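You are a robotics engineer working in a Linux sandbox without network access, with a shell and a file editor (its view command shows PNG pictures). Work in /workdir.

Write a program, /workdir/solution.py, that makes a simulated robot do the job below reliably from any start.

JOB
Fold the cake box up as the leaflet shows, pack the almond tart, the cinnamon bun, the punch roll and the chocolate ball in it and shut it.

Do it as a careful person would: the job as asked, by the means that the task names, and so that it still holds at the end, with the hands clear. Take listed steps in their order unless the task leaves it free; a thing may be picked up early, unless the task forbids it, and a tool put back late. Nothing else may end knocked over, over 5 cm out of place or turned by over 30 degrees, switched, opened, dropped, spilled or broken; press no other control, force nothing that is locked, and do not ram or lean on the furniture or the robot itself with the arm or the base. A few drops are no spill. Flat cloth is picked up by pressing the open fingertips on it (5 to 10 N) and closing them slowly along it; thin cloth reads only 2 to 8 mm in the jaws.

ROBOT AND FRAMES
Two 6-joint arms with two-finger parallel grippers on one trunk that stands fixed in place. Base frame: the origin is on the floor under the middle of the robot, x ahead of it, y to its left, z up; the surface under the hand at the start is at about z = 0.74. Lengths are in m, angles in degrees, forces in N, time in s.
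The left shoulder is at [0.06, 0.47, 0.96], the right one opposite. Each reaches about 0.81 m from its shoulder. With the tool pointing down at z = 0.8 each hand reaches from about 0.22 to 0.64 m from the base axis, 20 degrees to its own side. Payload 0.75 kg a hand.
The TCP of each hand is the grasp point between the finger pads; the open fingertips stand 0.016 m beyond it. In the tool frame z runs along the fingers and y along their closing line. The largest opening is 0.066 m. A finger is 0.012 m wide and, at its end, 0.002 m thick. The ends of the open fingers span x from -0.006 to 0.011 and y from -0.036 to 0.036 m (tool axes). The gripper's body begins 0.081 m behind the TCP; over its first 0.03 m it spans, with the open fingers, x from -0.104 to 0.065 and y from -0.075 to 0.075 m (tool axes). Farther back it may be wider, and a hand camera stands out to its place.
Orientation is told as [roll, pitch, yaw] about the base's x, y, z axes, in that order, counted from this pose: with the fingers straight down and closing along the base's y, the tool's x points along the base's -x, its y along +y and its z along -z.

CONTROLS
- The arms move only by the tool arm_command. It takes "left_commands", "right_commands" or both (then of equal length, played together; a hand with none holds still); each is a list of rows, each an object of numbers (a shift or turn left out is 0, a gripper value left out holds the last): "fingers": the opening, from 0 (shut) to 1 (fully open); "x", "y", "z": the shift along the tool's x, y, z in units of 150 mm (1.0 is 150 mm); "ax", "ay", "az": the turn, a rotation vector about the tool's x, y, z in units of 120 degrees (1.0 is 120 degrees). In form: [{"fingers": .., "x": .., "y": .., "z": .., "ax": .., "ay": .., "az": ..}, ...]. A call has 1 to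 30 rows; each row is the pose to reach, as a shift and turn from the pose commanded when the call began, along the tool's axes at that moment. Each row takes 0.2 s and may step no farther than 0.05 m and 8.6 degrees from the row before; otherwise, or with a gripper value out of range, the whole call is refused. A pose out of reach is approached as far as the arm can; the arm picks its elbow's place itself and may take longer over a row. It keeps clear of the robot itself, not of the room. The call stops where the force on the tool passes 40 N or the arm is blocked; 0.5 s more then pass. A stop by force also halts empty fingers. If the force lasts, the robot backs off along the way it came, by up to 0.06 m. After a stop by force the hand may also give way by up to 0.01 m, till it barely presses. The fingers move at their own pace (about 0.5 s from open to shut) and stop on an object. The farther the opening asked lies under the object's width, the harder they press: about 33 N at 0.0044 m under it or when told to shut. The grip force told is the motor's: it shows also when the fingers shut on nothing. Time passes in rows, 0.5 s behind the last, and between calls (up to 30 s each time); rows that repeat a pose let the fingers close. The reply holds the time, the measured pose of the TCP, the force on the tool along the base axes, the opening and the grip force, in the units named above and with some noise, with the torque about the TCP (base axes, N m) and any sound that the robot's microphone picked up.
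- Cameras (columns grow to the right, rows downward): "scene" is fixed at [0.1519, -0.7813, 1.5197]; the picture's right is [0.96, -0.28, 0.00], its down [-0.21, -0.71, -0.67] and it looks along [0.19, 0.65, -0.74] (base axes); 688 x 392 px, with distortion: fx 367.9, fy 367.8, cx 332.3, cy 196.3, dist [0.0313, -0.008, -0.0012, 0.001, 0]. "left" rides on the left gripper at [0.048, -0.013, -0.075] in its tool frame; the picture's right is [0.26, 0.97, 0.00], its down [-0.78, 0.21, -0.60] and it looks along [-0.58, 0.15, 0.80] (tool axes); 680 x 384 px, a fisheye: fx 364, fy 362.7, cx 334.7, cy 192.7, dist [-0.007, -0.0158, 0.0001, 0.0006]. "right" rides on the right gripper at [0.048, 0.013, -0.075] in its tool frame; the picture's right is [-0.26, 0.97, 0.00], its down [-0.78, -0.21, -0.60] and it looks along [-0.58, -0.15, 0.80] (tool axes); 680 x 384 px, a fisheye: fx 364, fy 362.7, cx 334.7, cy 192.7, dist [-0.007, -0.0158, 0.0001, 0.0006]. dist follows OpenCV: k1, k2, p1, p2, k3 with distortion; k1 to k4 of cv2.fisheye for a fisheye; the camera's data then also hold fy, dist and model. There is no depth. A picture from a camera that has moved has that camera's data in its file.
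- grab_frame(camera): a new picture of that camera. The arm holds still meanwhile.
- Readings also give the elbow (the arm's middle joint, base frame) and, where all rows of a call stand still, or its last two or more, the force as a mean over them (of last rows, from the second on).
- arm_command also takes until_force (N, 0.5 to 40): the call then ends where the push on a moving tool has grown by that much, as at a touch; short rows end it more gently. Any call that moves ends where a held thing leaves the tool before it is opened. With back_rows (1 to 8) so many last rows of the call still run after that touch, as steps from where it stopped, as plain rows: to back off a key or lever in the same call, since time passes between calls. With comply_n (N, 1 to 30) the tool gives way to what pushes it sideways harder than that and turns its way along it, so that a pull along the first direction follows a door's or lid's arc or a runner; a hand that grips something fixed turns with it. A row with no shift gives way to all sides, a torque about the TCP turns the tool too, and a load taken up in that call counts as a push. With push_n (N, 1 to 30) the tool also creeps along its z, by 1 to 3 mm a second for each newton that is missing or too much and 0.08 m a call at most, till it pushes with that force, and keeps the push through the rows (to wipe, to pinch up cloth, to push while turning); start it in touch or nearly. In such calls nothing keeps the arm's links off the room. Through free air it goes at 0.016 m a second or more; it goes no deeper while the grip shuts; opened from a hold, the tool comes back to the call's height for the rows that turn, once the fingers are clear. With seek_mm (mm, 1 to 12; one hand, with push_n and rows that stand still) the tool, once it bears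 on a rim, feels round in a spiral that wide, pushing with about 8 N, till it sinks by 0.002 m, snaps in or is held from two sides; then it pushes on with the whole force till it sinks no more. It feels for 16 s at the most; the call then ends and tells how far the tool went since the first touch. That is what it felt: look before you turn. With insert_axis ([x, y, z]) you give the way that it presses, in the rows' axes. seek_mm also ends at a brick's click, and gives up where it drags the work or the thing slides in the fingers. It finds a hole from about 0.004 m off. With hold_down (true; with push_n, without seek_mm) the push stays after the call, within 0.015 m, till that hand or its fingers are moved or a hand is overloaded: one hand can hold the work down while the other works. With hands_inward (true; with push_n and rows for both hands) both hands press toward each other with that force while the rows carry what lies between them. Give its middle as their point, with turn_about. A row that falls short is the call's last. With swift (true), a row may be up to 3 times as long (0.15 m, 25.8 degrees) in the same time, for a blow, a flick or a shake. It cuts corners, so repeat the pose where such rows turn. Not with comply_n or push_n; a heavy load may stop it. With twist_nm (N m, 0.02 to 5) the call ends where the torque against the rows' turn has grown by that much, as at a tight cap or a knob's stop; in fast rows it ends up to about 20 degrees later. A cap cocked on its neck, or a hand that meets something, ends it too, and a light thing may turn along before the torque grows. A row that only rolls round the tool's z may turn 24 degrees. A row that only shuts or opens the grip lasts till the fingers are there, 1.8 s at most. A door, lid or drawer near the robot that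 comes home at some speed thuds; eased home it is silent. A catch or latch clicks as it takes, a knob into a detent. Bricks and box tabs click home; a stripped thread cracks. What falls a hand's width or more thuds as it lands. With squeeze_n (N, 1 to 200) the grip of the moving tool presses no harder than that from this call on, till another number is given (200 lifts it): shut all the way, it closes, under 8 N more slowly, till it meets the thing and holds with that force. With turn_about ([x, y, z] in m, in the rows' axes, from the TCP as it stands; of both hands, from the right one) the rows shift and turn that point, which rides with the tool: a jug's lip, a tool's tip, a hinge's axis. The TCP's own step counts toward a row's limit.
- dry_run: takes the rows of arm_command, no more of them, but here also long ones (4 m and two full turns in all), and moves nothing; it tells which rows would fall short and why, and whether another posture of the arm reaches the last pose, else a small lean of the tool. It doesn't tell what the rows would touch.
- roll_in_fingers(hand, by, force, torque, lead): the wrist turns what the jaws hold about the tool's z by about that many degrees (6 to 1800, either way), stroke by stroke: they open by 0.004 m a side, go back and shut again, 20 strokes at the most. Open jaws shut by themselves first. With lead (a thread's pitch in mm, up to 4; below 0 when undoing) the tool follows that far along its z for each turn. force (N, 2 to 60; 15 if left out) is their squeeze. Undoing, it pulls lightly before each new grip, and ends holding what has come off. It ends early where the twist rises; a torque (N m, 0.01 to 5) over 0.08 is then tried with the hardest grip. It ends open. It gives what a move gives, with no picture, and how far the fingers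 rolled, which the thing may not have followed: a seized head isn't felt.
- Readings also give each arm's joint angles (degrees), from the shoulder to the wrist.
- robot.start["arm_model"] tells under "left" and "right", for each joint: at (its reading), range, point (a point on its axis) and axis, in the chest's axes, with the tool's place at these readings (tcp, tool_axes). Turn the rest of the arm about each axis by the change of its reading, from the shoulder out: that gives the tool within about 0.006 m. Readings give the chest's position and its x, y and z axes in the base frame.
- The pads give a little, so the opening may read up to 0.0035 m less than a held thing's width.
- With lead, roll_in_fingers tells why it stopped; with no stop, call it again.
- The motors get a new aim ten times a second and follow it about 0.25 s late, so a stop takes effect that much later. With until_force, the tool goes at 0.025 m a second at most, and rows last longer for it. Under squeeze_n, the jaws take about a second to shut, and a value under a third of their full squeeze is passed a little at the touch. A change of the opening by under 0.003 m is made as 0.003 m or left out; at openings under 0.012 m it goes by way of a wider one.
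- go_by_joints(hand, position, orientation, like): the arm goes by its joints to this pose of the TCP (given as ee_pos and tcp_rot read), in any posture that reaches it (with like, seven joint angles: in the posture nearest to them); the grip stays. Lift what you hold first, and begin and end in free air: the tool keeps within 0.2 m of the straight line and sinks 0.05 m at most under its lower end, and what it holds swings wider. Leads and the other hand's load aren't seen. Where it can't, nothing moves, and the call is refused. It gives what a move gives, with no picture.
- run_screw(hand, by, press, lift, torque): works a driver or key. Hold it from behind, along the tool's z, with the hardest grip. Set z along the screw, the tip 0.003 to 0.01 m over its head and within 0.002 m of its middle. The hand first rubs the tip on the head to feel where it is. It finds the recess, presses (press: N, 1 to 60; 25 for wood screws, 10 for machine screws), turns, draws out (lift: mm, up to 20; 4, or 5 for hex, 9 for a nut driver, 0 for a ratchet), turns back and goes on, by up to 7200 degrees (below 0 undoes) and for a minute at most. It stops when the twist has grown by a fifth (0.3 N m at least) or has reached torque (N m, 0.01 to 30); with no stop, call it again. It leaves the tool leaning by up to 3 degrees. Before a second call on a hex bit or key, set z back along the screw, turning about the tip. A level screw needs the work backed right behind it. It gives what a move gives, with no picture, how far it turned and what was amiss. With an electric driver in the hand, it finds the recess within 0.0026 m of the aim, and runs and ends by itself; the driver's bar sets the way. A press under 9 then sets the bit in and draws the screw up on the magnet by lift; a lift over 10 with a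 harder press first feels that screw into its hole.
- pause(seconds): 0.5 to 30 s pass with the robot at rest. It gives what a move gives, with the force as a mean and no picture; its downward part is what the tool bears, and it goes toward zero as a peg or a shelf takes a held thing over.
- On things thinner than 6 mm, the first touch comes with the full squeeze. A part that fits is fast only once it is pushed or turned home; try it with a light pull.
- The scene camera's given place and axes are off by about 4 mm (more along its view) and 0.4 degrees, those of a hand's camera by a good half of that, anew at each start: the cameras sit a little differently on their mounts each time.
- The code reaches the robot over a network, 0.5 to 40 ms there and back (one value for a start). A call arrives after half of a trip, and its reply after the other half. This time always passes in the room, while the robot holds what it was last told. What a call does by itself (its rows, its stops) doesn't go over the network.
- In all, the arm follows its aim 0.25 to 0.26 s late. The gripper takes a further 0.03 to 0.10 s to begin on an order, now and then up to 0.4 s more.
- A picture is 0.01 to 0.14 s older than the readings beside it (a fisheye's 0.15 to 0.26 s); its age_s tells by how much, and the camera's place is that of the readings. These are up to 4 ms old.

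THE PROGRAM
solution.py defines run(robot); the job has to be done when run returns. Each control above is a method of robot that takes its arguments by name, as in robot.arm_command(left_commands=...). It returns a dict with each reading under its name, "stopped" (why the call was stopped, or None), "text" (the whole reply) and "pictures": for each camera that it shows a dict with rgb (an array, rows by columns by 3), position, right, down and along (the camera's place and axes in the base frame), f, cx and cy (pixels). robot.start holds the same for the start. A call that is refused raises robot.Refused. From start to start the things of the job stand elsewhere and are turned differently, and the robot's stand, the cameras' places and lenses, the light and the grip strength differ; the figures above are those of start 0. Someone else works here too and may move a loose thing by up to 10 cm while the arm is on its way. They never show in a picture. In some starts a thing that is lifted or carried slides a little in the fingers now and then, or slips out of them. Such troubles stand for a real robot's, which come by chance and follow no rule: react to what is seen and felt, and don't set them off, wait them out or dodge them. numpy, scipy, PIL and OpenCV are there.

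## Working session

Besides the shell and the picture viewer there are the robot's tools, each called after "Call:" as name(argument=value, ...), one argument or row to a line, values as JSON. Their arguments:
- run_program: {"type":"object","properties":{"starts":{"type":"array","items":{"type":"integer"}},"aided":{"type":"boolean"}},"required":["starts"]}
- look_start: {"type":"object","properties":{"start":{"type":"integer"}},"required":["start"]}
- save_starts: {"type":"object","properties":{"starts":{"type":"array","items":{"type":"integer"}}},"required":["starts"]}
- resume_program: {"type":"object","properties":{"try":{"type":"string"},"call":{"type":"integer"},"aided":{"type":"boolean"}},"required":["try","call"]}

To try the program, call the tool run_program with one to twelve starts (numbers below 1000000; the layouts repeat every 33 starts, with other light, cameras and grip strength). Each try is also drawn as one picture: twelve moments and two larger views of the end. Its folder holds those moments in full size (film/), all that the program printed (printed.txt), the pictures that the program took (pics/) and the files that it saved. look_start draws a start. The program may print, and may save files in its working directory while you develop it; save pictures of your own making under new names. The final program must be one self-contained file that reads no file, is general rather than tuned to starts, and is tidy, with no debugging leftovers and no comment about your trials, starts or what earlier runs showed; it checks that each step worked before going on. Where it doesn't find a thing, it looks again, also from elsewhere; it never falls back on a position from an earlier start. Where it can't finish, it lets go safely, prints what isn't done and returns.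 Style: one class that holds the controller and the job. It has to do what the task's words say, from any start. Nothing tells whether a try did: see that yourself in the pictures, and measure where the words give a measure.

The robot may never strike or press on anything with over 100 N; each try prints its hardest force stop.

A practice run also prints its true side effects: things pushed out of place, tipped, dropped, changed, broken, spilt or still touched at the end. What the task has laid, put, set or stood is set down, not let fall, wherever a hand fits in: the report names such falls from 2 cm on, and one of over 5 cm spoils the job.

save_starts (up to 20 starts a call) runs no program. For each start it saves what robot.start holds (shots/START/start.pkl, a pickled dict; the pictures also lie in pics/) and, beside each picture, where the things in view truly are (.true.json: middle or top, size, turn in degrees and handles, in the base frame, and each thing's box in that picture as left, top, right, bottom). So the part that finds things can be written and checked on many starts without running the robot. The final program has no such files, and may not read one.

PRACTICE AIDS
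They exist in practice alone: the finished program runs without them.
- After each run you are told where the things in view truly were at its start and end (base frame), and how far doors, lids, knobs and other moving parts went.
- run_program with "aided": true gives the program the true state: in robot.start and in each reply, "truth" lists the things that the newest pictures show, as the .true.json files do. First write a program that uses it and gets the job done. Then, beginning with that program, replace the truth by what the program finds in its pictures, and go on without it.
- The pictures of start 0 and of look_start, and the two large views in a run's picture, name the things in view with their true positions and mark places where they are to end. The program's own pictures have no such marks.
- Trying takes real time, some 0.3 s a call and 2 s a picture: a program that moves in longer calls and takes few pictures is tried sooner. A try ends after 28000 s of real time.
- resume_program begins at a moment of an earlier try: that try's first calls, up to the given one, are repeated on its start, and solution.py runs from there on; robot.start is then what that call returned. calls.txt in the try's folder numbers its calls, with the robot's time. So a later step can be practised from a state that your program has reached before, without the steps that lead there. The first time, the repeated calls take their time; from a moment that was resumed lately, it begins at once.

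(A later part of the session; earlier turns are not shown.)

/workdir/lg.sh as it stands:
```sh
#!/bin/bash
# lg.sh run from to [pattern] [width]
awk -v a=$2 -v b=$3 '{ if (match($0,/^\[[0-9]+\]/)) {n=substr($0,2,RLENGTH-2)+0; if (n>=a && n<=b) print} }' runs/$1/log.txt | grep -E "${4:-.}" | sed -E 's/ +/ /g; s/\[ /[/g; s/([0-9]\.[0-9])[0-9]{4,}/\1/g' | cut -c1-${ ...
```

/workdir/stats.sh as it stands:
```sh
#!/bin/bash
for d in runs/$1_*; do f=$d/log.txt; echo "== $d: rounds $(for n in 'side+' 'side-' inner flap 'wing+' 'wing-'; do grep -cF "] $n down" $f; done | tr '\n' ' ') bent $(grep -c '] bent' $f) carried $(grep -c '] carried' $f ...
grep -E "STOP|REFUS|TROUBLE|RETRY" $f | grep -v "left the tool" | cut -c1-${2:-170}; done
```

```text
truly, at the end (base frame, m): cake box middle [0.404, -0.08, 0.741], turned 179.0 degrees; almond tart middle [0.375, -0.044, 0.754], turned -120.0 degrees; cake box inside top [0.404, -0.081, 0.742], turned 179.0 degrees; cinnamon bun middle [0.428, -0.108, 0.755], turned -119.0 degrees; punch roll middle [0.362, -0.115, 0.754], turned -38.0 degrees; chocolate ball middle [0.439, -0.04, 0.758], turned -8.0 degrees; cake box right back ear middle [0.347, -0.164, 0.768], turned to 89.1 degrees (shut 90.0, open 0.0); cake box lid middle [0.404, -0.106, 0.843], turned to 59.4 degrees (shut 90.0, open 0.0); cake box back wall middle [0.403, -0.17, 0.767], turned to 83.8 degrees (shut 90.0, open 0.0); cake box right lid wing middle [0.323, -0.089, 0.828], turned to 86.9 degrees (shut 90.0, open 0.0); cake box lid flap middle [0.405, -0.019, 0.882], turned to 65.0 degrees (shut 90.0, open 0.0); cake box right side middle [0.32, -0.079, 0.767], turned to 88.2 degrees (shut 90.0, open 0.0)
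truly, parts that move: cake box right front ear turns from 90 (shut) to 0 (open) degrees: -0 at the start, -32.1 to 149.9 on the way, 76.6 at the end; cake box right side turns from 90 (shut) to 0 (open) degrees: -0 at the start, -0 to 155.5 on the way, 88.2 at the end; cake box front wall turns from 90 (shut) to 0 (open) degrees: -0 at the start, -3.9 to 92.9 on the way, 11.9 at the end; cake box wall top turns from 90 (shut) to 0 (open) degrees: -0 at the start, -6 to 26.1 on the way, 9.7 at the end; cake box right back ear turns from 90 (shut) to 0 (open) degrees: 0 at the start, -32.4 to 172 on the way, 89.1 at the end; cake box inner wall turns from 90 (shut) to 0 (open) degrees: -0 at the start, -0 to 142.7 on the way, 84.5 at the end; cake box back wall turns from 90 (shut) to 0 (open) degrees: -0 at the start, -4.1 to 91.5 on the way, 83.8 at the end; cake box left front ear turns from 90 (shut) to 0 (open) degrees: -0 at the start, -32.3 to 160.5 on the way, 83.1 at the end
TROUBLE in shut the lid the lid does not stay shut call 1579

start 39: the program ran to its end; ended at 1526 s after 1083 calls; force stops 0; side effects: none; picture: runs/093_start39/film.png
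truly, at the start (base frame, m): cake box middle [0.323, -0.163, 0.741], turned -166.0 degrees; almond tart middle [0.417, 0.088, 0.752], turned 86.0 degrees; cake box inside top [0.323, -0.164, 0.742], turned -166.0 degrees; cinnamon bun middle [0.482, 0.215, 0.753], turned -157.0 degrees; punch roll middle [0.33, 0.179, 0.752], turned 11.0 degrees; chocolate ball middle [0.528, 0.061, 0.756], turned 43.0 degrees; cake box front wall middle [0.296, -0.053, 0.741], turned to -0.0 degrees (shut 90.0, open 0.0); cake box left side middle [0.429, -0.136, 0.741], turned to -0.0 degrees (shut 90.0, open 0.0); cake box right side middle [0.217, -0.189, 0.741], turned to -0.0 degrees (shut 90.0, open 0.0); cake box back wall middle [0.35, -0.273, 0.741], turned to -0.0 degrees (shut 90.0, open 0.0); cake box wall top middle [0.289, -0.025, 0.741], turned to -0.0 degrees (shut 90.0, open 0.0); cake box left front ear middle [0.402, -0.026, 0.741], turned to -0.0 degrees (shut 90.0, open 0.0); cake box right front ear middle [0.19, -0.078, 0.741], turned to -0.0 degrees (shut 90.0, open 0.0); cake box inner wall middle [0.283, 0.002, 0.741], turned to -0.0 degrees (shut 90.0, open 0.0); cake box left back ear middle [0.456, -0.246, 0.741], turned to 0.0 degrees (shut 90.0, open 0.0); cake box right back ear middle [0.244, -0.298, 0.741], turned to 0.0 degrees (shut 90.0, open 0.0)
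truly, at the end (base frame, m): cake box inside top [0.362, 0.023, 0.742], turned -180.0 degrees; cake box wall top middle [0.362, 0.11, 0.793], turned to 85.2 degrees (shut 90.0, open 0.0); cake box front wall middle [0.361, 0.112, 0.767], turned to 89.5 degrees (shut 90.0, open 0.0); cake box lid flap middle [0.362, 0.103, 0.772], turned to 87.9 degrees (shut 90.0, open 0.0); cake box inner wall middle [0.362, 0.107, 0.768], turned to 94.0 degrees (shut 90.0, open 0.0); cake box right back ear middle [0.307, -0.061, 0.767], turned to 89.5 degrees (shut 90.0, open 0.0); cake box back wall middle [0.362, -0.064, 0.767], turned to 87.8 degrees (shut 90.0, open 0.0)
truly, parts that move: cake box front wall turns from 90 (shut) to 0 (open) degrees: -0 at the start, -0.1 to 90.9 on the way, 89.5 at the end; cake box left side turns from 90 (shut) to 0 (open) degrees: -0 at the start, -0 to 155 on the way, 89.2 at the end; cake box right side turns from 90 (shut) to 0 (open) degrees: -0 at the start, -0 to 152 on the way, 89.7 at the end; cake box back wall turns from 90 (shut) to 0 (open) degrees: -0 at the start, -2.2 to 90.5 on the way, 87.8 at the end; cake box wall top turns from 90 (shut) to 0 (open) degrees: -0 at the start, -0 to 89.5 on the way, 85.2 at the end; cake box left front ear turns from 90 (shut) to 0 (open) degrees: -0 at the start, -30.4 to 158.5 on the way, 89.6 at the end; cake box right front ear turns from 90 (shut) to 0 (open) degrees: -0 at the start, -22.5 to 155.4 on the way, 89.6 at the end; cake box inner wall turns from 90 (shut) to 0 (open) degrees: -0 at the start, -0.1 to 127.2 on the way, 94 at the end

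start 40: the program ran to its end; ended at 1556 s after 1105 calls; force stops 0; side effects: none; picture: runs/093_start40/film.png
truly, at the start (base frame, m): cake box middle [0.391, -0.015, 0.741], turned 149.0 degrees; almond tart middle [0.518, 0.265, 0.752], turned 26.0 degrees; cake box inside top [0.39, -0.016, 0.742], turned 149.0 degrees; cinnamon bun middle [0.369, 0.231, 0.753], turned -117.0 degrees; punch roll middle [0.272, 0.158, 0.752], turned 15.0 degrees; chocolate ball middle [0.536, 0.159, 0.756], turned 51.0 degrees; cake box right back ear middle [0.239, -0.056, 0.741], turned to 0.0 degrees (shut 90.0, open 0.0); cake box right side middle [0.296, 0.041, 0.741], turned to -0.0 degrees (shut 90.0, open 0.0); cake box back wall middle [0.333, -0.113, 0.741], turned to -0.0 degrees (shut 90.0, open 0.0); cake box right lid wing middle [0.189, -0.159, 0.741], turned to 0.0 degrees (shut 90.0, open 0.0); cake box right front ear middle [0.355, 0.139, 0.741], turned to -0.0 degrees (shut 90.0, open 0.0); cake box lid middle [0.277, -0.207, 0.741], turned to 0.0 degrees (shut 90.0, open 0.0); cake box front wall middle [0.448, 0.082, 0.741], turned to -0.0 degrees (shut 90.0, open 0.0); cake box left back ear middle [0.427, -0.168, 0.741], turned to 0.0 degrees (shut 90.0, open 0.0); cake box left side middle [0.485, -0.071, 0.741], turned to -0.0 degrees (shut 90.0, open 0.0); cake box inner wall middle [0.477, 0.131, 0.741], turned to -0.0 degrees (shut 90.0, open 0.0)
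truly, at the end (base frame, m): cake box inside top [0.36, 0.011, 0.742], turned -180.0 degrees; cake box wall top middle [0.36, 0.098, 0.793], turned to 85.9 degrees (shut 90.0, open 0.0); cake box right front ear middle [0.305, 0.097, 0.767], turned to 89.6 degrees (shut 90.0, open 0.0); cake box front wall middle [0.359, 0.1, 0.767], turned to 89.5 degrees (shut 90.0, open 0.0); cake box lid flap middle [0.36, 0.091, 0.773], turned to 88.0 degrees (shut 90.0, open 0.0); cake box inner wall middle [0.36, 0.095, 0.768], turned to 93.3 degrees (shut 90.0, open 0.0); cake box back wall middle [0.36, -0.076, 0.767], turned to 87.7 degrees (shut 90.0, open 0.0)
truly, parts that move: cake box right back ear turns from 90 (shut) to 0 (open) degrees: 0 at the start, -35.1 to 172 on the way, 89.5 at the end; cake box right side turns from 90 (shut) to 0 (open) degrees: -0 at the start, -0 to 155.8 on the way, 90.1 at the end; cake box back wall turns from 90 (shut) to 0 (open) degrees: -0 at the start, -1.9 to 90.5 on the way, 87.7 at the end; cake box right lid wing turns from 90 (shut) to 0 (open) degrees: 0 at the start, 0 to 156.2 on the way, 88.1 at the end; cake box right front ear turns from 90 (shut) to 0 (open) degrees: -0 at the start, -34.7 to 147.6 on the way, 89.6 at the end; cake box lid turns from 90 (shut) to 0 (open) degrees: 0 at the start, -2.1 to 91.8 on the way, 91.8 at the end; cake box front wall turns from 90 (shut) to 0 (open) degrees: -0 at the start, -1.7 to 92.6 on the way, 89.5 at the end; cake box left back ear turns from 90 (shut) to 0 (open) degrees: 0 at the start, -28 to 172 on the way, 89.5 at the end

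start 41: the program ran to its end; ended at 1471 s after 1032 calls; force stops 1, the hardest at 42 N; side effects: none; picture: runs/093_start41/film.png
truly, at the start (base frame, m): cake box middle [0.354, -0.041, 0.741], turned 175.0 degrees; almond tart middle [0.432, 0.265, 0.752], turned -35.0 degrees; cake box inside top [0.354, -0.042, 0.742], turned 175.0 degrees; cinnamon bun middle [0.284, 0.249, 0.753], turned 138.0 degrees; punch roll middle [0.524, 0.3, 0.752], turned 160.0 degrees; chocolate ball middle [0.514, 0.186, 0.756], turned 44.0 degrees; cake box right side middle [0.244, -0.032, 0.741], turned to -0.0 degrees (shut 90.0, open 0.0); cake box right front ear middle [0.254, 0.082, 0.741], turned to -0.0 degrees (shut 90.0, open 0.0); cake box front wall middle [0.363, 0.072, 0.741], turned to -0.0 degrees (shut 90.0, open 0.0); cake box wall top middle [0.365, 0.1, 0.741], turned to -0.0 degrees (shut 90.0, open 0.0); cake box right back ear middle [0.236, -0.144, 0.741], turned to 0.0 degrees (shut 90.0, open 0.0); cake box inner wall middle [0.367, 0.128, 0.741], turned to -0.0 degrees (shut 90.0, open 0.0); cake box back wall middle [0.345, -0.154, 0.741], turned to -0.0 degrees (shut 90.0, open 0.0); cake box left side middle [0.463, -0.049, 0.741], turned to -0.0 degrees (shut 90.0, open 0.0); cake box left front ear middle [0.472, 0.064, 0.741], turned to -0.0 degrees (shut 90.0, open 0.0); cake box left back ear middle [0.454, -0.161, 0.741], turned to 0.0 degrees (shut 90.0, open 0.0)
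truly, at the end (base frame, m): cake box middle [0.365, 0.063, 0.741], turned 180.0 degrees; almond tart middle [0.332, 0.081, 0.754], turned 47.0 degrees; cake box inside top [0.365, 0.062, 0.742], turned 180.0 degrees; cinnamon bun middle [0.391, 0.02, 0.755], turned 131.0 degrees; punch roll middle [0.326, 0.012, 0.754], turned 142.0 degrees; chocolate ball middle [0.398, 0.09, 0.758], turned 50.0 degrees; cake box lid flap middle [0.364, -0.196, 0.898], turned to 47.7 degrees (shut 90.0, open 0.0); cake box right lid wing middle [0.281, -0.122, 0.839], turned to 79.0 degrees (shut 90.0, open 0.0); cake box lid middle [0.365, -0.133, 0.821], turned to 11.2 degrees (shut 90.0, open 0.0); cake box wall top middle [0.366, 0.148, 0.793], turned to 85.2 degrees (shut 90.0, open 0.0); cake box left lid wing middle [0.444, -0.122, 0.84], turned to 91.6 degrees (shut 90.0, open 0.0); cake box front wall middle [0.366, 0.15, 0.767], turned to 89.5 degrees (shut 90.0, open 0.0); cake box inner wall middle [0.366, 0.145, 0.768], turned to 94.0 degrees (shut 90.0, open 0.0); cake box right side middle [0.281, 0.063, 0.767], turned to 88.9 degrees (shut 90.0, open 0.0)
truly, parts that move: cake box right side turns from 90 (shut) to 0 (open) degrees: -0 at the start, -0 to 162.2 on the way, 88.9 at the end; cake box right front ear turns from 90 (shut) to 0 (open) degrees: -0 at the start, -56.2 to 161.5 on the way, 89.9 at the end; cake box front wall turns from 90 (shut) to 0 (open) degrees: -0 at the start, -6.4 to 90.5 on the way, 89.5 at the end; cake box wall top turns from 90 (shut) to 0 (open) degrees: -0 at the start, -9.3 to 90 on the way, 85.2 at the end; cake box right back ear turns from 90 (shut) to 0 (open) degrees: 0 at the start, -56.7 to 172 on the way, 92.3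 at the end; cake box inner wall turns from 90 (shut) to 0 (open) degrees: -0 at the start, -0 to 128.4 on the way, 94 at the end; cake box back wall turns from 90 (shut) to 0 (open) degrees: -0 at the start, -2.7 to 90.5 on the way, 29.7 at the end; cake box left side turns from 90 (shut) to 0 (open) degrees: -0 at the start, -0 to 155.8 on the way, 89 at the end
TROUBLE in shut the lid a place is out of reach call 1030

start 43: the program ran to its end; ended at 1484 s after 1168 calls; force stops 0; side effects: none; picture: runs/093_start43/film.png
truly, at the start (base frame, m): cake box middle [0.36, -0.033, 0.741], turned 150.0 degrees; almond tart middle [0.376, 0.209, 0.752], turned -99.0 degrees; cake box inside top [0.359, -0.034, 0.742], turned 150.0 degrees; cinnamon bun middle [0.368, 0.37, 0.753], turned -107.0 degrees; punch roll middle [0.213, 0.184, 0.752], turned -106.0 degrees; chocolate ball middle [0.54, 0.176, 0.756], turned 60.0 degrees; cake box right side middle [0.265, 0.023, 0.741], turned to -0.0 degrees (shut 90.0, open 0.0); cake box right back ear middle [0.208, -0.074, 0.741], turned to 0.0 degrees (shut 90.0, open 0.0); cake box right front ear middle [0.323, 0.121, 0.741], turned to -0.0 degrees (shut 90.0, open 0.0); cake box back wall middle [0.302, -0.13, 0.741], turned to -0.0 degrees (shut 90.0, open 0.0); cake box front wall middle [0.417, 0.065, 0.741], turned to -0.0 degrees (shut 90.0, open 0.0); cake box wall top middle [0.431, 0.089, 0.741], turned to -0.0 degrees (shut 90.0, open 0.0); cake box left side middle [0.454, -0.088, 0.741], turned to -0.0 degrees (shut 90.0, open 0.0); cake box inner wall middle [0.446, 0.113, 0.741], turned to -0.0 degrees (shut 90.0, open 0.0); cake box left back ear middle [0.397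, -0.185, 0.741], turned to 0.0 degrees (shut 90.0, open 0.0); cake box right lid wing middle [0.158, -0.177, 0.741], turned to 0.0 degrees (shut 90.0, open 0.0)
truly, at the end (base frame, m): cake box inside top [0.36, 0.009, 0.742], turned 180.0 degrees; cake box wall top middle [0.361, 0.095, 0.793], turned to 83.0 degrees (shut 90.0, open 0.0); cake box right front ear middle [0.307, 0.095, 0.767], turned to 89.6 degrees (shut 90.0, open 0.0); cake box front wall middle [0.361, 0.097, 0.767], turned to 89.5 degrees (shut 90.0, open 0.0); cake box lid flap middle [0.361, 0.089, 0.773], turned to 88.2 degrees (shut 90.0, open 0.0); cake box inner wall middle [0.361, 0.092, 0.768], turned to 96.1 degrees (shut 90.0, open 0.0); cake box back wall middle [0.36, -0.078, 0.767], turned to 87.7 degrees (shut 90.0, open 0.0)
truly, parts that move: cake box right side turns from 90 (shut) to 0 (open) degrees: -0 at the start, -0 to 155.7 on the way, 90.3 at the end; cake box right back ear turns from 90 (shut) to 0 (open) degrees: 0 at the start, -34 to 172 on the way, 89.5 at the end; cake box right front ear turns from 90 (shut) to 0 (open) degrees: -0 at the start, -33.6 to 159.2 on the way, 89.6 at the end; cake box back wall turns from 90 (shut) to 0 (open) degrees: -0 at the start, -2 to 90.5 on the way, 87.7 at the end; cake box front wall turns from 90 (shut) to 0 (open) degrees: -0 at the start, -0.7 to 90.5 on the way, 89.5 at the end; cake box wall top turns from 90 (shut) to 0 (open) degrees: -0 at the start, -2.6 to 88.5 on the way, 83 at the end; cake box left side turns from 90 (shut) to 0 (open) degrees: -0 at the start, -0 to 153.9 on the way, 89.4 at the end; cake box inner wall turns from 90 (shut) to 0 (open) degrees: -0 at the start, -0.1 to 126.6 on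 the way, 96.1 at the end

start 44: the program ran to its end; ended at 1614 s after 1144 calls; force stops 0; side effects: none; picture: runs/093_start44/film.png
truly, at the start (base frame, m): cake box middle [0.41, -0.125, 0.741], turned 150.0 degrees; almond tart middle [0.327, 0.252, 0.752], turned -177.0 degrees; cake box inside top [0.41, -0.126, 0.742], turned 150.0 degrees; cinnamon bun middle [0.459, 0.226, 0.753], turned 52.0 degrees; punch roll middle [0.539, 0.141, 0.752], turned -144.0 degrees; chocolate ball middle [0.449, 0.059, 0.758], turned 77.0 degrees; cake box right side middle [0.315, -0.071, 0.741], turned to 0.0 degrees (shut 90.0, open 0.0); cake box right back ear middle [0.26, -0.169, 0.741], turned to 0.0 degrees (shut 90.0, open 0.0); cake box back wall middle [0.354, -0.224, 0.741], turned to -0.0 degrees (shut 90.0, open 0.0); cake box right front ear middle [0.372, 0.028, 0.741], turned to -0.0 degrees (shut 90.0, open 0.0); cake box front wall middle [0.466, -0.027, 0.741], turned to -0.0 degrees (shut 90.0, open 0.0); cake box wall top middle [0.481, -0.002, 0.741], turned to -0.0 degrees (shut 90.0, open 0.0); cake box left side middle [0.505, -0.18, 0.741], turned to -0.0 degrees (shut 90.0, open 0.0); cake box inner wall middle [0.494, 0.022, 0.741], turned to 0.0 degrees (shut 90.0, open 0.0); cake box right lid wing middle [0.21, -0.272, 0.741], turned to 0.0 degrees (shut 90.0, open 0.0); cake box left back ear middle [0.449, -0.277, 0.741], turned to 0.0 degrees (shut 90.0, open 0.0)
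truly, at the end (base frame, m): cake box inside top [0.355, 0.021, 0.742], turned -179.0 degrees; cake box wall top middle [0.354, 0.107, 0.793], turned to 84.6 degrees (shut 90.0, open 0.0); cake box front wall middle [0.354, 0.109, 0.767], turned to 89.5 degrees (shut 90.0, open 0.0); cake box lid flap middle [0.354, 0.101, 0.773], turned to 88.1 degrees (shut 90.0, open 0.0); cake box inner wall middle [0.354, 0.104, 0.768], turned to 94.5 degrees (shut 90.0, open 0.0); cake box back wall middle [0.356, -0.066, 0.767], turned to 87.7 degrees (shut 90.0, open 0.0)
truly, parts that move: cake box right side turns from 90 (shut) to 0 (open) degrees: 0 at the start, 0 to 153.2 on the way, 90.1 at the end; cake box right back ear turns from 90 (shut) to 0 (open) degrees: 0 at the start, -26.7 to 172 on the way, 89.5 at the end; cake box back wall turns from 90 (shut) to 0 (open) degrees: -0 at the start, -3 to 90.5 on the way, 87.7 at the end; cake box right front ear turns from 90 (shut) to 0 (open) degrees: -0 at the start, -26.4 to 160.1 on the way, 89.6 at the end; cake box front wall turns from 90 (shut) to 0 (open) degrees: -0 at the start, -0.1 to 91.4 on the way, 89.5 at the end; cake box wall top turns from 90 (shut) to 0 (open) degrees: -0 at the start, -0 to 89.4 on the way, 84.6 at the end; cake box left side turns from 90 (shut) to 0 (open) degrees: -0 at the start, -0 to 144.4 on the way, 89.8 at the end; cake box inner wall turns from 90 (shut) to 0 (open) degrees: 0 at the start, 0 to 128.4 on the way, 94.5 at the end

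start 45: the program ran to its end; ended at 1535 s after 1095 calls; force stops 1, the hardest at 43 N; side effects: none; picture: runs/093_start45/film.png
truly, at the start (base frame, m): cake box middle [0.43, -0.204, 0.741], turned 166.0 degrees; almond tart middle [0.461, 0.078, 0.752], turned -9.0 degrees; cake box inside top [0.43, -0.205, 0.742], turned 166.0 degrees; cinnamon bun middle [0.375, 0.073, 0.753], turned 63.0 degrees; punch roll middle [0.327, 0.167, 0.752], turned -82.0 degrees; chocolate ball middle [0.531, 0.148, 0.756], turned -118.0 degrees; cake box right side middle [0.324, -0.177, 0.741], turned to -0.0 degrees (shut 90.0, open 0.0); cake box right front ear middle [0.351, -0.067, 0.741], turned to -0.0 degrees (shut 90.0, open 0.0); cake box front wall middle [0.457, -0.094, 0.741], turned to -0.0 degrees (shut 90.0, open 0.0); cake box wall top middle [0.464, -0.066, 0.741], turned to -0.0 degrees (shut 90.0, open 0.0); cake box inner wall middle [0.471, -0.039, 0.741], turned to -0.0 degrees (shut 90.0, open 0.0); cake box right back ear middle [0.297, -0.287, 0.741], turned to 0.0 degrees (shut 90.0, open 0.0); cake box back wall middle [0.403, -0.314, 0.741], turned to -0.0 degrees (shut 90.0, open 0.0); cake box left side middle [0.536, -0.23, 0.741], turned to -0.0 degrees (shut 90.0, open 0.0); cake box left front ear middle [0.563, -0.119, 0.741], turned to -0.0 degrees (shut 90.0, open 0.0); cake box left back ear middle [0.509, -0.339, 0.741], turned to 0.0 degrees (shut 90.0, open 0.0)
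truly, at the end (base frame, m): cake box inside top [0.361, 0.02, 0.742], turned -178.0 degrees; cake box wall top middle [0.358, 0.106, 0.793], turned to 85.3 degrees (shut 90.0, open 0.0); cake box front wall middle [0.357, 0.108, 0.767], turned to 89.5 degrees (shut 90.0, open 0.0); cake box lid flap middle [0.358, 0.1, 0.772], turned to 87.9 degrees (shut 90.0, open 0.0); cake box inner wall middle [0.358, 0.103, 0.768], turned to 93.9 degrees (shut 90.0, open 0.0); cake box right back ear middle [0.309, -0.066, 0.767], turned to 89.5 degrees (shut 90.0, open 0.0); cake box back wall middle [0.364, -0.067, 0.767], turned to 87.7 degrees (shut 90.0, open 0.0)
truly, parts that move: cake box right side turns from 90 (shut) to 0 (open) degrees: -0 at the start, -0 to 154.8 on the way, 89.8 at the end; cake box right front ear turns from 90 (shut) to 0 (open) degrees: -0 at the start, -30 to 157.4 on the way, 89.6 at the end; cake box front wall turns from 90 (shut) to 0 (open) degrees: -0 at the start, -0.1 to 90.7 on the way, 89.5 at the end; cake box wall top turns from 90 (shut) to 0 (open) degrees: -0 at the start, -0 to 90.1 on the way, 85.3 at the end; cake box inner wall turns from 90 (shut) to 0 (open) degrees: -0 at the start, -0 to 127.1 on the way, 93.9 at the end; cake box right back ear turns from 90 (shut) to 0 (open) degrees: 0 at the start, -30.3 to 172 on the way, 89.5 at the end; cake box back wall turns from 90 (shut) to 0 (open) degrees: -0 at the start, -2.3 to 90.5 on the way, 87.7 at the end; cake box left side turns from 90 (shut) to 0 (open) degrees: -0 at the start, -0 to 154.5 on the way, 89.2 at the end

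start 46: the program ran to its end; ended at 1553 s after 1067 calls; force stops 0; side effects: none; picture: runs/093_start46/film.png
truly, at the start (base frame, m): cake box middle [0.35, -0.092, 0.741], turned 177.0 degrees; almond tart middle [0.563, 0.347, 0.752], turned 108.0 degrees; cake box inside top [0.349, -0.093, 0.742], turned 177.0 degrees; cinnamon bun middle [0.436, 0.314, 0.753], turned -152.0 degrees; punch roll middle [0.34, 0.222, 0.752], turned 65.0 degrees; chocolate ball middle [0.477, 0.127, 0.756], turned -53.0 degrees; cake box right front ear middle [0.246, 0.027, 0.741], turned to -0.0 degrees (shut 90.0, open 0.0); cake box front wall middle [0.355, 0.021, 0.741], turned to -0.0 degrees (shut 90.0, open 0.0); cake box right side middle [0.24, -0.087, 0.741], turned to -0.0 degrees (shut 90.0, open 0.0); cake box wall top middle [0.356, 0.049, 0.741], turned to -0.0 degrees (shut 90.0, open 0.0); cake box inner wall middle [0.358, 0.077, 0.741], turned to -0.0 degrees (shut 90.0, open 0.0); cake box left front ear middle [0.464, 0.016, 0.741], turned to -0.0 degrees (shut 90.0, open 0.0); cake box right back ear middle [0.235, -0.199, 0.741], turned to 0.0 degrees (shut 90.0, open 0.0); cake box left side middle [0.459, -0.098, 0.741], turned to -0.0 degrees (shut 90.0, open 0.0); cake box back wall middle [0.344, -0.205, 0.741], turned to -0.0 degrees (shut 90.0, open 0.0); cake box left back ear middle [0.453, -0.21, 0.741], turned to 0.0 degrees (shut 90.0, open 0.0)
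truly, at the end (base frame, m): cake box inside top [0.352, 0.005, 0.742], turned -180.0 degrees; cake box wall top middle [0.351, 0.092, 0.793], turned to 84.4 degrees (shut 90.0, open 0.0); cake box right front ear middle [0.297, 0.091, 0.767], turned to 89.6 degrees (shut 90.0, open 0.0); cake box front wall middle [0.351, 0.094, 0.767], turned to 89.5 degrees (shut 90.0, open 0.0); cake box lid flap middle [0.351, 0.085, 0.773], turned to 88.1 degrees (shut 90.0, open 0.0); cake box inner wall middle [0.351, 0.089, 0.768], turned to 94.7 degrees (shut 90.0, open 0.0); cake box right back ear middle [0.296, -0.079, 0.767], turned to 89.5 degrees (shut 90.0, open 0.0); cake box back wall middle [0.352, -0.082, 0.767], turned to 87.6 degrees (shut 90.0, open 0.0)
truly, parts that move: cake box right front ear turns from 90 (shut) to 0 (open) degrees: -0 at the start, -40.4 to 160.3 on the way, 89.6 at the end; cake box front wall turns from 90 (shut) to 0 (open) degrees: -0 at the start, -0.7 to 91.2 on the way, 89.5 at the end; cake box right side turns from 90 (shut) to 0 (open) degrees: -0 at the start, -0 to 157.6 on the way, 89.5 at the end; cake box wall top turns from 90 (shut) to 0 (open) degrees: -0 at the start, -2.4 to 89.6 on the way, 84.4 at the end; cake box inner wall turns from 90 (shut) to 0 (open) degrees: -0 at the start, -0.2 to 127.9 on the way, 94.7 at the end; cake box left front ear turns from 90 (shut) to 0 (open) degrees: -0 at the start, -29.7 to 150.9 on the way, 89.6 at the end; cake box right back ear turns from 90 (shut) to 0 (open) degrees: 0 at the start, -40.9 to 172 on the way, 89.5 at the end; cake box left side turns from 90 (shut) to 0 (open) degrees: -0 at the start, -0 to 154.6 on the way, 89.8 at the end

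start 48: the program ran to its end; ended at 1632 s after 1135 calls; force stops 0; side effects: none; picture: runs/093_start48/film.png
truly, at the start (base frame, m): cake box middle [0.353, -0.16, 0.741], turned -158.0 degrees; almond tart middle [0.574, 0.145, 0.752], turned 76.0 degrees; cake box inside top [0.354, -0.162, 0.742], turned -158.0 degrees; cinnamon bun middle [0.371, 0.152, 0.753], turned 178.0 degrees; punch roll middle [0.485, 0.016, 0.752], turned 115.0 degrees; chocolate ball middle [0.468, 0.143, 0.756], turned -170.0 degrees; cake box front wall middle [0.31, -0.056, 0.741], turned to -0.0 degrees (shut 90.0, open 0.0); cake box wall top middle [0.3, -0.029, 0.741], turned to -0.0 degrees (shut 90.0, open 0.0); cake box right front ear middle [0.209, -0.096, 0.741], turned to -0.0 degrees (shut 90.0, open 0.0); cake box inner wall middle [0.289, -0.004, 0.741], turned to -0.0 degrees (shut 90.0, open 0.0); cake box right side middle [0.252, -0.202, 0.741], turned to 0.0 degrees (shut 90.0, open 0.0); cake box left front ear middle [0.411, -0.014, 0.741], turned to -0.0 degrees (shut 90.0, open 0.0); cake box left side middle [0.455, -0.119, 0.741], turned to -0.0 degrees (shut 90.0, open 0.0); cake box back wall middle [0.396, -0.265, 0.741], turned to -0.0 degrees (shut 90.0, open 0.0); cake box right back ear middle [0.295, -0.306, 0.741], turned to 0.0 degrees (shut 90.0, open 0.0); cake box left back ear middle [0.497, -0.223, 0.741], turned to 0.0 degrees (shut 90.0, open 0.0)
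truly, at the end (base frame, m): cake box inside top [0.362, 0.013, 0.742], turned -180.0 degrees; cake box wall top middle [0.361, 0.1, 0.793], turned to 85.4 degrees (shut 90.0, open 0.0); cake box front wall middle [0.361, 0.102, 0.767], turned to 89.5 degrees (shut 90.0, open 0.0); cake box lid flap middle [0.361, 0.093, 0.773], turned to 88.1 degrees (shut 90.0, open 0.0); cake box inner wall middle [0.361, 0.097, 0.768], turned to 93.8 degrees (shut 90.0, open 0.0); cake box right back ear middle [0.306, -0.071, 0.767], turned to 89.5 degrees (shut 90.0, open 0.0); cake box back wall middle [0.362, -0.074, 0.767], turned to 87.7 degrees (shut 90.0, open 0.0)
truly, parts that move: cake box front wall turns from 90 (shut) to 0 (open) degrees: -0 at the start, -0.7 to 91 on the way, 89.5 at the end; cake box wall top turns from 90 (shut) to 0 (open) degrees: -0 at the start, -2.8 to 90 on the way, 85.4 at the end; cake box right front ear turns from 90 (shut) to 0 (open) degrees: -0 at the start, -22.8 to 159.7 on the way, 89.6 at the end; cake box inner wall turns from 90 (shut) to 0 (open) degrees: -0 at the start, -0 to 127.4 on the way, 93.8 at the end; cake box right side turns from 90 (shut) to 0 (open) degrees: 0 at the start, 0 to 152.1 on the way, 89.1 at the end; cake box left front ear turns from 90 (shut) to 0 (open) degrees: -0 at the start, -30.7 to 154.7 on the way, 89.6 at the end; cake box left side turns from 90 (shut) to 0 (open) degrees: -0 at the start, -0 to 154.7 on the way, 89.3 at the end; cake box back wall turns from 90 (shut) to 0 (open) degrees: -0 at the start, -2.8 to 90.5 on the way, 87.7 at the end
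```

```bash
cd /workdir; ./stats.sh 093 130 | cut -c1-230; grep -h checkpoints runs/093_start{96,41,37}/log.txt
```

```text
== runs/093_start34: rounds 3 3 3 4 3 4  bent 6 carried 8 rolls 1 ridge 3 swept 2 grips 18 aside 2 lid 1 lowsee 
== runs/093_start37: rounds 5 3 3 4 3 3  bent 7 carried 8 rolls 1 ridge 0 swept 2 grips 21 aside 3 lid 1 lowsee [444]0.78 [911]0.37 [914]0.43 [914]0.42 [930]0.59 [933]0.78 [946]0.61 [984]0.79 [995]0.78 [999]0.68 [1002]0.55 [1002]0
[960] RETRY the box does not come to its place
[1218] STOP stopped in row 2 (right hand): the force on the tool passed its limit at 44 N (the readings are from after the stop); 
[1236] STOP stopped in row 2 (right hand): the force on the tool passed its limit at 44 N (the readings are from after the stop); 
[1246] RETRY the lid does not stay shut
[1439] STOP stopped in row 2 (right hand): the force on the tool passed its limit at 45 N (the readings are from after the stop); 
[1449] RETRY the lid does not stay shut
[1552] STOP stopped in row 2 (right hand): the force on the tool passed its limit at 40 N (the readings are from after the stop); 
[1569] STOP stopped in row 2 (right hand): the force on the tool passed its limit at 40 N (the readings are from after the stop); 
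[1579] RETRY the lid does not stay shut
TROUBLE the lid does not stay shut
== runs/093_start39: rounds 3 3 3 4 3 4  bent 7 carried 9 rolls 1 ridge 3 swept 2 grips 18 aside 2 lid 1 lowsee 
== runs/093_start40: rounds 4 4 3 3 3 3  bent 8 carried 9 rolls 1 ridge 3 swept 2 grips 18 aside 2 lid 1 lowsee [17]0.69 [17]0.69 [106]0.75 
== runs/093_start41: rounds 3 4 3 3 3 3  bent 8 carried 8 rolls 1 ridge 3 swept 2 grips 12 aside 0 lid 4 lowsee [1006]0.29 [1009]0.64 [1016]0.74 
[999] STOP stopped in row 14 (right hand): the force on the tool passed its limit at 42 N (the readings are from after the stop); 
[1011] RETRY a place is out of reach
[1021] RETRY a place is out of reach
[1030] RETRY a place is out of reach
TROUBLE a place is out of reach
== runs/093_start43: rounds 4 4 3 3 3 3  bent 7 carried 8 rolls 1 ridge 3 swept 2 grips 18 aside 2 lid 1 lowsee 
== runs/093_start44: rounds 4 3 3 5 3 4  bent 8 carried 8 rolls 1 ridge 3 swept 2 grips 18 aside 2 lid 1 lowsee [17]0.78 [93]0.72 
== runs/093_start45: rounds 4 3 3 4 3 3  bent 6 carried 8 rolls 1 ridge 3 swept 2 grips 24 aside 4 lid 1 lowsee 
[869] STOP stopped in row 12 (right hand): the force on the tool passed its limit at 43 N (the readings are from after the stop); 
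== runs/093_start46: rounds 3 4 3 3 3 4  bent 7 carried 9 rolls 1 ridge 3 swept 2 grips 15 aside 1 lid 1 lowsee 
== runs/093_start48: rounds 3 3 3 3 3 5  bent 9 carried 9 rolls 1 ridge 3 swept 2 grips 24 aside 4 lid 1 lowsee 
== runs/093_start68: rounds 4 3 3 3 3 3  bent 6 carried 11 rolls 1 ridge 3 swept 2 grips 33 aside 8 lid 1 lowsee [616]0.60 
== runs/093_start96: rounds 4 4 4 3 3 3  bent 7 carried 9 rolls 1 ridge 3 swept 2 grips 27 aside 6 lid 4 lowsee [548]0.78 [1108]0.17 [1111]0.57 [1111]0.77 [1129]0.77 [1165]0.75 
[1190] RETRY a place is out of reach
[1200] RETRY a place is out of reach
[1210] RETRY a place is out of reach
TROUBLE a place is out of reach
checkpoints 163 273 392 429 444 537 606 642 724 841 938 971 996 1018 1063 1086 real 1916
checkpoints 85 179 304 319 345 414 489 525 596 735 831 864 903 944 967 990 real 1604
checkpoints 136 278 376 391 415 488 552 587 681 801 899 984 1024 1057 1080 1103 real 2644
```

```bash
cd /workdir && ./lg.sh 093_start41 985 1012 . 420 | sed -E 's/front 90 top [0-9]+ inner [0-9]+//; s/side.*heel- [0-9]+//; s/stopped in row.*tips/tips/' | cut -c1-220; echo; ./lg.sh 093_start96 1084 1190 . 420 | sed -E 's/front 90 top [0-9]+ inner [0-9]+//; s/side.*heel- [0-9]+//' | cut -c1-220
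```

```text
[990] pastry chocolate ball left 0.90 [390.6 54.5 0. ] err [-1.4 0.5 -50. ] 0
[994] see right 0.93 box [356.4 13. 179.6] err [-2. -0.1 -0.2] {'inner': (90, 94)} 
[996] forked: tips [4.3 235.3 76.1] [4.5 289.3 38.1] op 66.0 g 0.0 F [4. 3. 4.] | box [358.3 13.2 179.9] 0 inner 94 back 20 flap 56  wing+ 85 wing- 92
[997] upright: tips [1. 35.3 198.6] [1.6 101.3 198.9] op 66.0 g 0.5 F [7. 10. -3.] | box [358.4 13.4 179.7] 0 top 85 back 82 lid 6 flap 56  wing+ 85 wing- 92
[998] over: tips [1.1 -45.9 215.6] [1.6 -0.9 168.6] op 65.1 g 0.1 F [-2. -1. 11.] | box [362.7 31.1 179.9] 0  lid 37 flap 56 side+ 90 side- 89 ear- 90 wing+ 84 wing- 92
[999] STOP tips [2.2 9.5 175.4] [1.6 34.1 144.4] op 39.6 g 0.0 F [1. 3. -2.] | box [365.3 63.3 179.7] 0 top 85 back 90 lid 32 flap 57  wing+ 79 wing- 92
[1006] see left 0.29 box [363.7 13.2 182.5] err [-1.6 -50.1 2.9] {'inner': (90, 94), 'back': (97, -99), 'lid': (75, -99), 'flap': (38, 57), 'side+': (92, 89)} [-126.0, -110.8, -126.0, -110.0, -194.3, -190.0, -172.4, -164
[1009] see left 0.64 box [365.2 35.7 179.7] err [-0. -27.4 0.2] {'inner': (90, 94), 'back': (102, -99), 'lid': (77, 14), 'flap': (48, 57), 'wing+': (82, 79)} [-48.0, -48.8, -14.0, -40.0, -132.4, -112.8, -57.1, -84.8, -84
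[1009] seek 0.4 [364.4 75. 182.6]
[1009] see left 0.97 box [362.7 63.1 179.5] err [-2.5 -0.1 0. ] {'inner': (90, 94), 'back': (25, -99), 'lid': (27, 14), 'flap': (45, 57), 'wing+': (84, 79)} [102.0, 102.0, 58.0, -64.0, -70.0, -63.5, 139.2, 134.8, 126.8]
[1009] shown 0.8
[1011] forked: tips [3.6 178.8 144. ] [3.5 243.2 129.3] op 66.0 g 0.1 F [-2. -0. 3.] | box [365.4 63.4 179.7] 0 top 85 back 35 lid 14 flap 57  wing+ 79 wing- 92
[1011] RETRY a place is out of reach

[1086] pastry chocolate ball left 0.93 [447.9 31.7 0. ] err [3.9 1.7 72. ] 0
[1090] see right 0.96 box [397.6 15.8 152.7] err [2.6 1.9 0.1] {} 
[1092] forked: tips [1.4 233.9 70.5] [1.1 287.8 32.7] op 65.8 g 0.1 F [2. 3. 4.] | box [395.1 13.9 152.6] 0 back 18 flap 55  wing+ 86 wing- 88
[1093] upright: tips [-2.5 29.6 199.6] [-2.5 95.6 199.7] op 66.0 g 0.2 F [5. 14. -2.] | box [395.5 14.3 152.7] 0 top 87 back 81 lid 8 flap 55  wing+ 86 wing- 88
[1094] over: tips [-3.2 -41. 210.7] [-1.2 4.9 163.9] op 65.6 g 0.0 F [-0. -0. 6.] | box [406.8 37.7 154.7] 0  back 90 lid 36 flap 55 side+ 91 side- 91 wing+ 86 wing- 88
[1095] 66: tips [-2.4 33.6 130.9] [-1.6 44.8 118.4] op 16.8 g 3.2 F [-1. 2. 12.] | box [414.6 53.6 156.5] 0 top 87 back 87 lid 40 flap 56  wing+ 81 wing- 88
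[1098] taken: tips [-12.4 -71.7 100.9] [-11.3 -27.3 110.2] op 45.4 g 0.1 F [-3. -4. 5.] | box [415.3 53. 156.3] 0  back 88 lid 40 flap 147 ear- 90 heel- 91 wing+ 78 wing- 88
[1103] backed: tips [0.7 88.5 79.2] [1.9 136.8 37.3] op 63.9 g 0.1 F [-1. -1. 3.] | box [418.3 59.2 154.2] 0  back 85 lid 17 flap 103 ear- 90 heel+ 91 heel- 91 wing- 88
[1108] see left 0.17 box [403.1 23.3 154.2] err [-17.2 -40.6 -0.3] {'back': (88, 81), 'lid': (92, 20), 'flap': (88, 80), 'wing+': (86, 79)} [-120.0, -122.0, -194.0, -198.0]
[1111] see left 0.57 box [414.8 39.7 154.5] err [-5.5 -24.4 0. ] {'back': (106, 81), 'lid': (74, 20), 'flap': (49, 80), 'wing+': (86, 79)} [-84.4, -68.0, 18.0, 2.0]
[1111] seek 0.2 [429.6 77.8 152.7]
[1111] see left 0.77 box [424. 65.8 154.7] err [3.7 1.7 0.2] {'back': (88, 81), 'lid': (91, 20), 'flap': (88, 80), 'wing+': (86, 79)} [102.0, 102.0, 52.0, -60.8]
[1111] shown 0.7
[1114] taken: tips [-1.9 -95.6 98.2] [-2.2 -50.5 107.9] op 46.1 g 0.0 F [-1. 1. 3.] | box [420.3 63.9 154.4] 0  back 80 lid 20 ear+ 90 ear- 90 heel+ 91 heel- 91 wing- 88
[1115] tucking: tips [-2. -92.5 92.4] [-2.1 -45.2 105.4] op 49.0 g 0.1 F [-3. 1. 3.] | box [420.3 63.9 154.4] 0  back 80 lid 21 ear+ 90 ear- 90 heel+ 91 heel- 91 wing- 88
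[1116] tucking: tips [-1.7 -86.6 87.2] [-1.8 -39.9 101.8] op 49.0 g 0.1 F [-3. 1. 2.] | box [420.3 63.9 154.4] 0  back 80 lid 21 ear+ 90 ear- 90 heel+ 91 heel- 91 wing- 88
[1117] tucking: tips [-1.6 -77.5 87.4] [-1.8 -33.5 101.3] op 46.1 g 0.1 F [11. -2. 1.] | box [420.3 63.7 154.5] 0  back 80 lid 21 ear+ 90 ear- 90 heel+ 91 heel- 91 wing- 88
[1118] tucking: tips [-1.7 -73.1 86.4] [-2.1 -28.6 98.6] op 46.1 g 0.0 F [8. -1. 2.] | box [420.3 63.7 154.5] 0  back 80 lid 21 ear+ 90 ear- 90 heel+ 91 heel- 91 wing- 88
[1122] tucked: tips [-2.4 -71.9 87. ] [-2.8 -27.4 99.4] op 46.1 g 0.0 F [12. -3. 0.] | box [420.3 63.7 154.5] 0  back 80 lid 21 ear+ 90 ear- 90 heel+ 91 heel- 91 wing- 88
[1123] entered: tips [-1.5 -76.4 64.9] [-1.6 -33.6 82. ] op 46.1 g 0.0 F [-0. 1. 3.] | box [420.4 63.7 154.5] 0  back 80 lid 21 
[1124] freed: tips [-2. -112.2 63.4] [-2.3 -46.8 72.6] op 66.0 g 0.2 F [10. -2. 2.] | box [420.3 63.7 154.5] 0  back 80 lid 21 ear+ 90 ear- 90 heel+ 91 heel- 91 wing- 88
[1129] see left 0.77 box [423. 66.7 154.6] err [2.6 2.6 0. ] {'back': (88, 80), 'lid': (92, 21), 'flap': (88, 80), 'wing+': (86, 79)} [98.0, 68.0, 51.2, 12.0]
[1129] shown 0.8
[1132] taken: tips [-0.5 -96.7 98. ] [-0.7 -51.6 107.7] op 46.1 g 0.0 F [-2. 0. 4.] | box [420.3 63.7 154.5] 0  back 80 lid 21 ear+ 90 ear- 90 heel+ 91 heel- 91 wing- 88
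[1133] tucking: tips [-1.3 -92.7 92.8] [-1.4 -45.7 106.4] op 49.0 g 0.2 F [-2. -0. 4.] | box [420.3 63.7 154.5] 0  back 80 lid 21 ear+ 90 ear- 90 heel+ 91 heel- 91 wing- 88
[1134] tucking: tips [-1.2 -85.4 88.8] [-1.2 -38.8 104.2] op 49.0 g 0.1 F [-2. 2. 3.] | box [420.3 63.7 154.5] 0  back 80 lid 21 ear+ 90 ear- 90 heel+ 91 heel- 91 wing- 88
[1135] tucking: tips [-2.2 -78.5 87.2] [-2.5 -34.8 101.8] op 46.1 g 0.1 F [8. -2. 2.] | box [420.3 63.7 154.5] 0  back 80 lid 21 ear+ 90 ear- 90 heel+ 91 heel- 91 wing- 88
[1136] tucking: tips [-0.7 -70.5 85.8] [-0.6 -29.2 97.8] op 43.0 g 0.0 F [11. -2. 0.] | box [420.3 63.7 154.5] 0  back 80 lid 21 ear+ 90 ear- 90 heel+ 91 heel- 91 wing- 88
[1140] tucked: tips [-0.1 -72. 84.5] [-0.3 -30.6 96.2] op 43.0 g 0.0 F [-9. 1. -3.] | box [420.3 63.7 154.5] 0  back 80 lid 21 ear+ 90 ear- 90 heel+ 91 heel- 91 wing- 88
[1141] entered: tips [-0.9 -74.2 65.7] [-0.9 -34.4 82. ] op 43.0 g 0.0 F [-2. 1. 3.] | box [420.4 63.8 154.5] 0  back 80 lid 21 
[1142] freed: tips [-0.7 -111. 65.9] [-0.5 -45.7 75.3] op 66.0 g 0.0 F [7. -2. 2.] | box [420.3 63.7 154.5] 0  back 80 lid 21 ear+ 90 ear- 90 heel+ 91 heel- 91 wing- 88
[1147] see left 0.82 box [422.8 66.7 154.7] err [2.4 2.6 0.1] {'back': (88, 80), 'lid': (92, 21), 'flap': (88, 80), 'wing+': (86, 79)} [108.0, 72.0, 52.4, -2.0]
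[1147] shown 0.8
[1150] taken: tips [-0.5 -96.3 98.4] [-0.6 -51.2 107.9] op 46.1 g 0.2 F [-2. 1. 3.] | box [420.3 64. 154.6] 0  back 80 lid 21 ear+ 90 ear- 90 heel+ 91 heel- 91 wing- 88
[1151] tucking: tips [-1.3 -91.5 91.5] [-1.2 -44.5 105.5] op 49.0 g 0.1 F [-1. 1. 3.] | box [420.3 64. 154.6] 0  back 80 lid 21 ear+ 90 ear- 90 heel+ 91 heel- 91 wing- 88
[1152] tucking: tips [-0.4 -84. 87.5] [-0.6 -40.5 102.6] op 46.1 g 0.0 F [1. -0. 2.] | box [420.3 64. 154.6] 0  back 80 lid 21 ear+ 90 ear- 90 heel+ 91 heel- 91 wing- 88
[1153] tucking: tips [-0.5 -76.5 85.3] [-0.5 -33. 100.7] op 46.1 g 0.0 F [10. -2. 1.] | box [420.3 64. 154.6] 0  back 80 lid 21 ear+ 90 ear- 90 heel+ 91 heel- 91 wing- 88
[1154] tucking: tips [-0.8 -69.1 85.7] [-1. -28.9 97.9] op 42.0 g 0.0 F [10. -3. -1.] | box [420.3 64. 154.6] 0  back 80 lid 21 ear+ 90 ear- 90 heel+ 91 heel- 91 wing- 88
[1158] tucked: tips [-0.9 -69.3 86.9] [-1. -29.1 98.9] op 42.0 g 0.0 F [-5. -0. -2.] | box [420.3 64. 154.6] 0  back 80 lid 21 ear+ 90 ear- 90 heel+ 91 heel- 91 wing- 88
[1159] entered: tips [-0.8 -72.9 65.4] [-0.7 -34.3 81.9] op 42.0 g 0.0 F [-1. 1. 3.] | box [420.5 63.9 154.6] 0  back 80 lid 21 
[1160] freed: tips [-0.7 -111.3 63.8] [-0.7 -45.9 73. ] op 66.0 g 0.0 F [11. -4. 1.] | box [420.5 64. 154.6] 0  back 80 lid 21 ear+ 90 ear- 90 heel+ 91 heel- 91 wing- 88
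[1165] see left 0.75 box [422.9 67.2 154.7] err [2.3 3.2 0.2] {'back': (88, 80), 'lid': (92, 21), 'flap': (88, 80), 'wing+': (86, 79)} [86.0, 52.0, 60.4, -6.0]
[1165] shown 0.8
[1168] taken: tips [-0.8 -96.9 98.2] [-1.1 -52. 107.8] op 45.9 g 0.1 F [-1. 1. 4.] | box [420.5 64.2 154.5] 0  back 80 lid 21 ear+ 90 ear- 90 heel+ 91 heel- 91 wing- 88
[1169] tucking: tips [-0.3 -93.1 91.3] [-0.5 -46. 104.8] op 49.0 g 0.0 F [-3. 1. 3.] | box [420.5 64.2 154.5] 0  back 80 lid 21 ear+ 90 ear- 90 heel+ 91 heel- 91 wing- 88
[1170] tucking: tips [0. -86. 88.2] [0. -39.4 103.4] op 49.0 g 0.0 F [-2. 1. 3.] | box [420.5 64.2 154.5] 0  back 80 lid 21 ear+ 90 ear- 90 heel+ 91 heel- 91 wing- 88
[1171] tucking: tips [-1. -77.5 86.6] [-1.2 -33.9 101.2] op 45.9 g 0.2 F [8. -2. 1.] | box [420.5 64.2 154.5] 0  back 80 lid 21 ear+ 90 ear- 90 heel+ 91 heel- 91 wing- 88
[1172] tucking: tips [-0.6 -70.2 85.8] [-1. -29.1 97.9] op 42.8 g 0.0 F [9. -3. -0.] | box [420.5 64.2 154.5] 0  back 80 lid 21 ear+ 90 ear- 90 heel+ 91 heel- 91 wing- 88
[1176] tucked: tips [-1. -70.8 85.5] [-1.4 -29.6 97.4] op 42.8 g 0.1 F [-12. 3. -2.] | box [420.5 64.2 154.5] 0  back 80 lid 21 ear+ 90 ear- 90 heel+ 91 heel- 91 wing- 88
[1177] entered: tips [-0.3 -73.9 64.2] [-0.3 -34.4 80.6] op 42.8 g 0.0 F [-2. 1. 2.] | box [420.6 64.1 154.5] 0  back 80 lid 21 
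[1178] freed: tips [-0.2 -111. 63.9] [-0.6 -45.7 73.3] op 66.0 g 0.2 F [8. -1. 1.] | box [420.5 64.2 154.5] 0  back 80 lid 21 ear+ 90 ear- 90 heel+ 91 heel- 91 wing- 88
[1188] see left 0.90 box [423.2 67.3 155.1] err [1.9 2.9 0.3] {'back': (35, -99), 'lid': (16, -99), 'flap': (45, 80)} [136.0, 112.0, 84.4, 0.0, 57.2, 76.4, 213.6, 215.6, 206.4]
[1188] shown 0.9
[1190] forked: tips [1.3 176.9 150.8] [1.1 239.3 135.9] op 64.1 g 0.1 F [-0. -1. 3.] | box [421.6 64.3 155. ] 0  back 36 lid 16 flap 80 heel+ 91 heel- 91 wing+ 79 wing- 88
[1190] RETRY a place is out of reach
```

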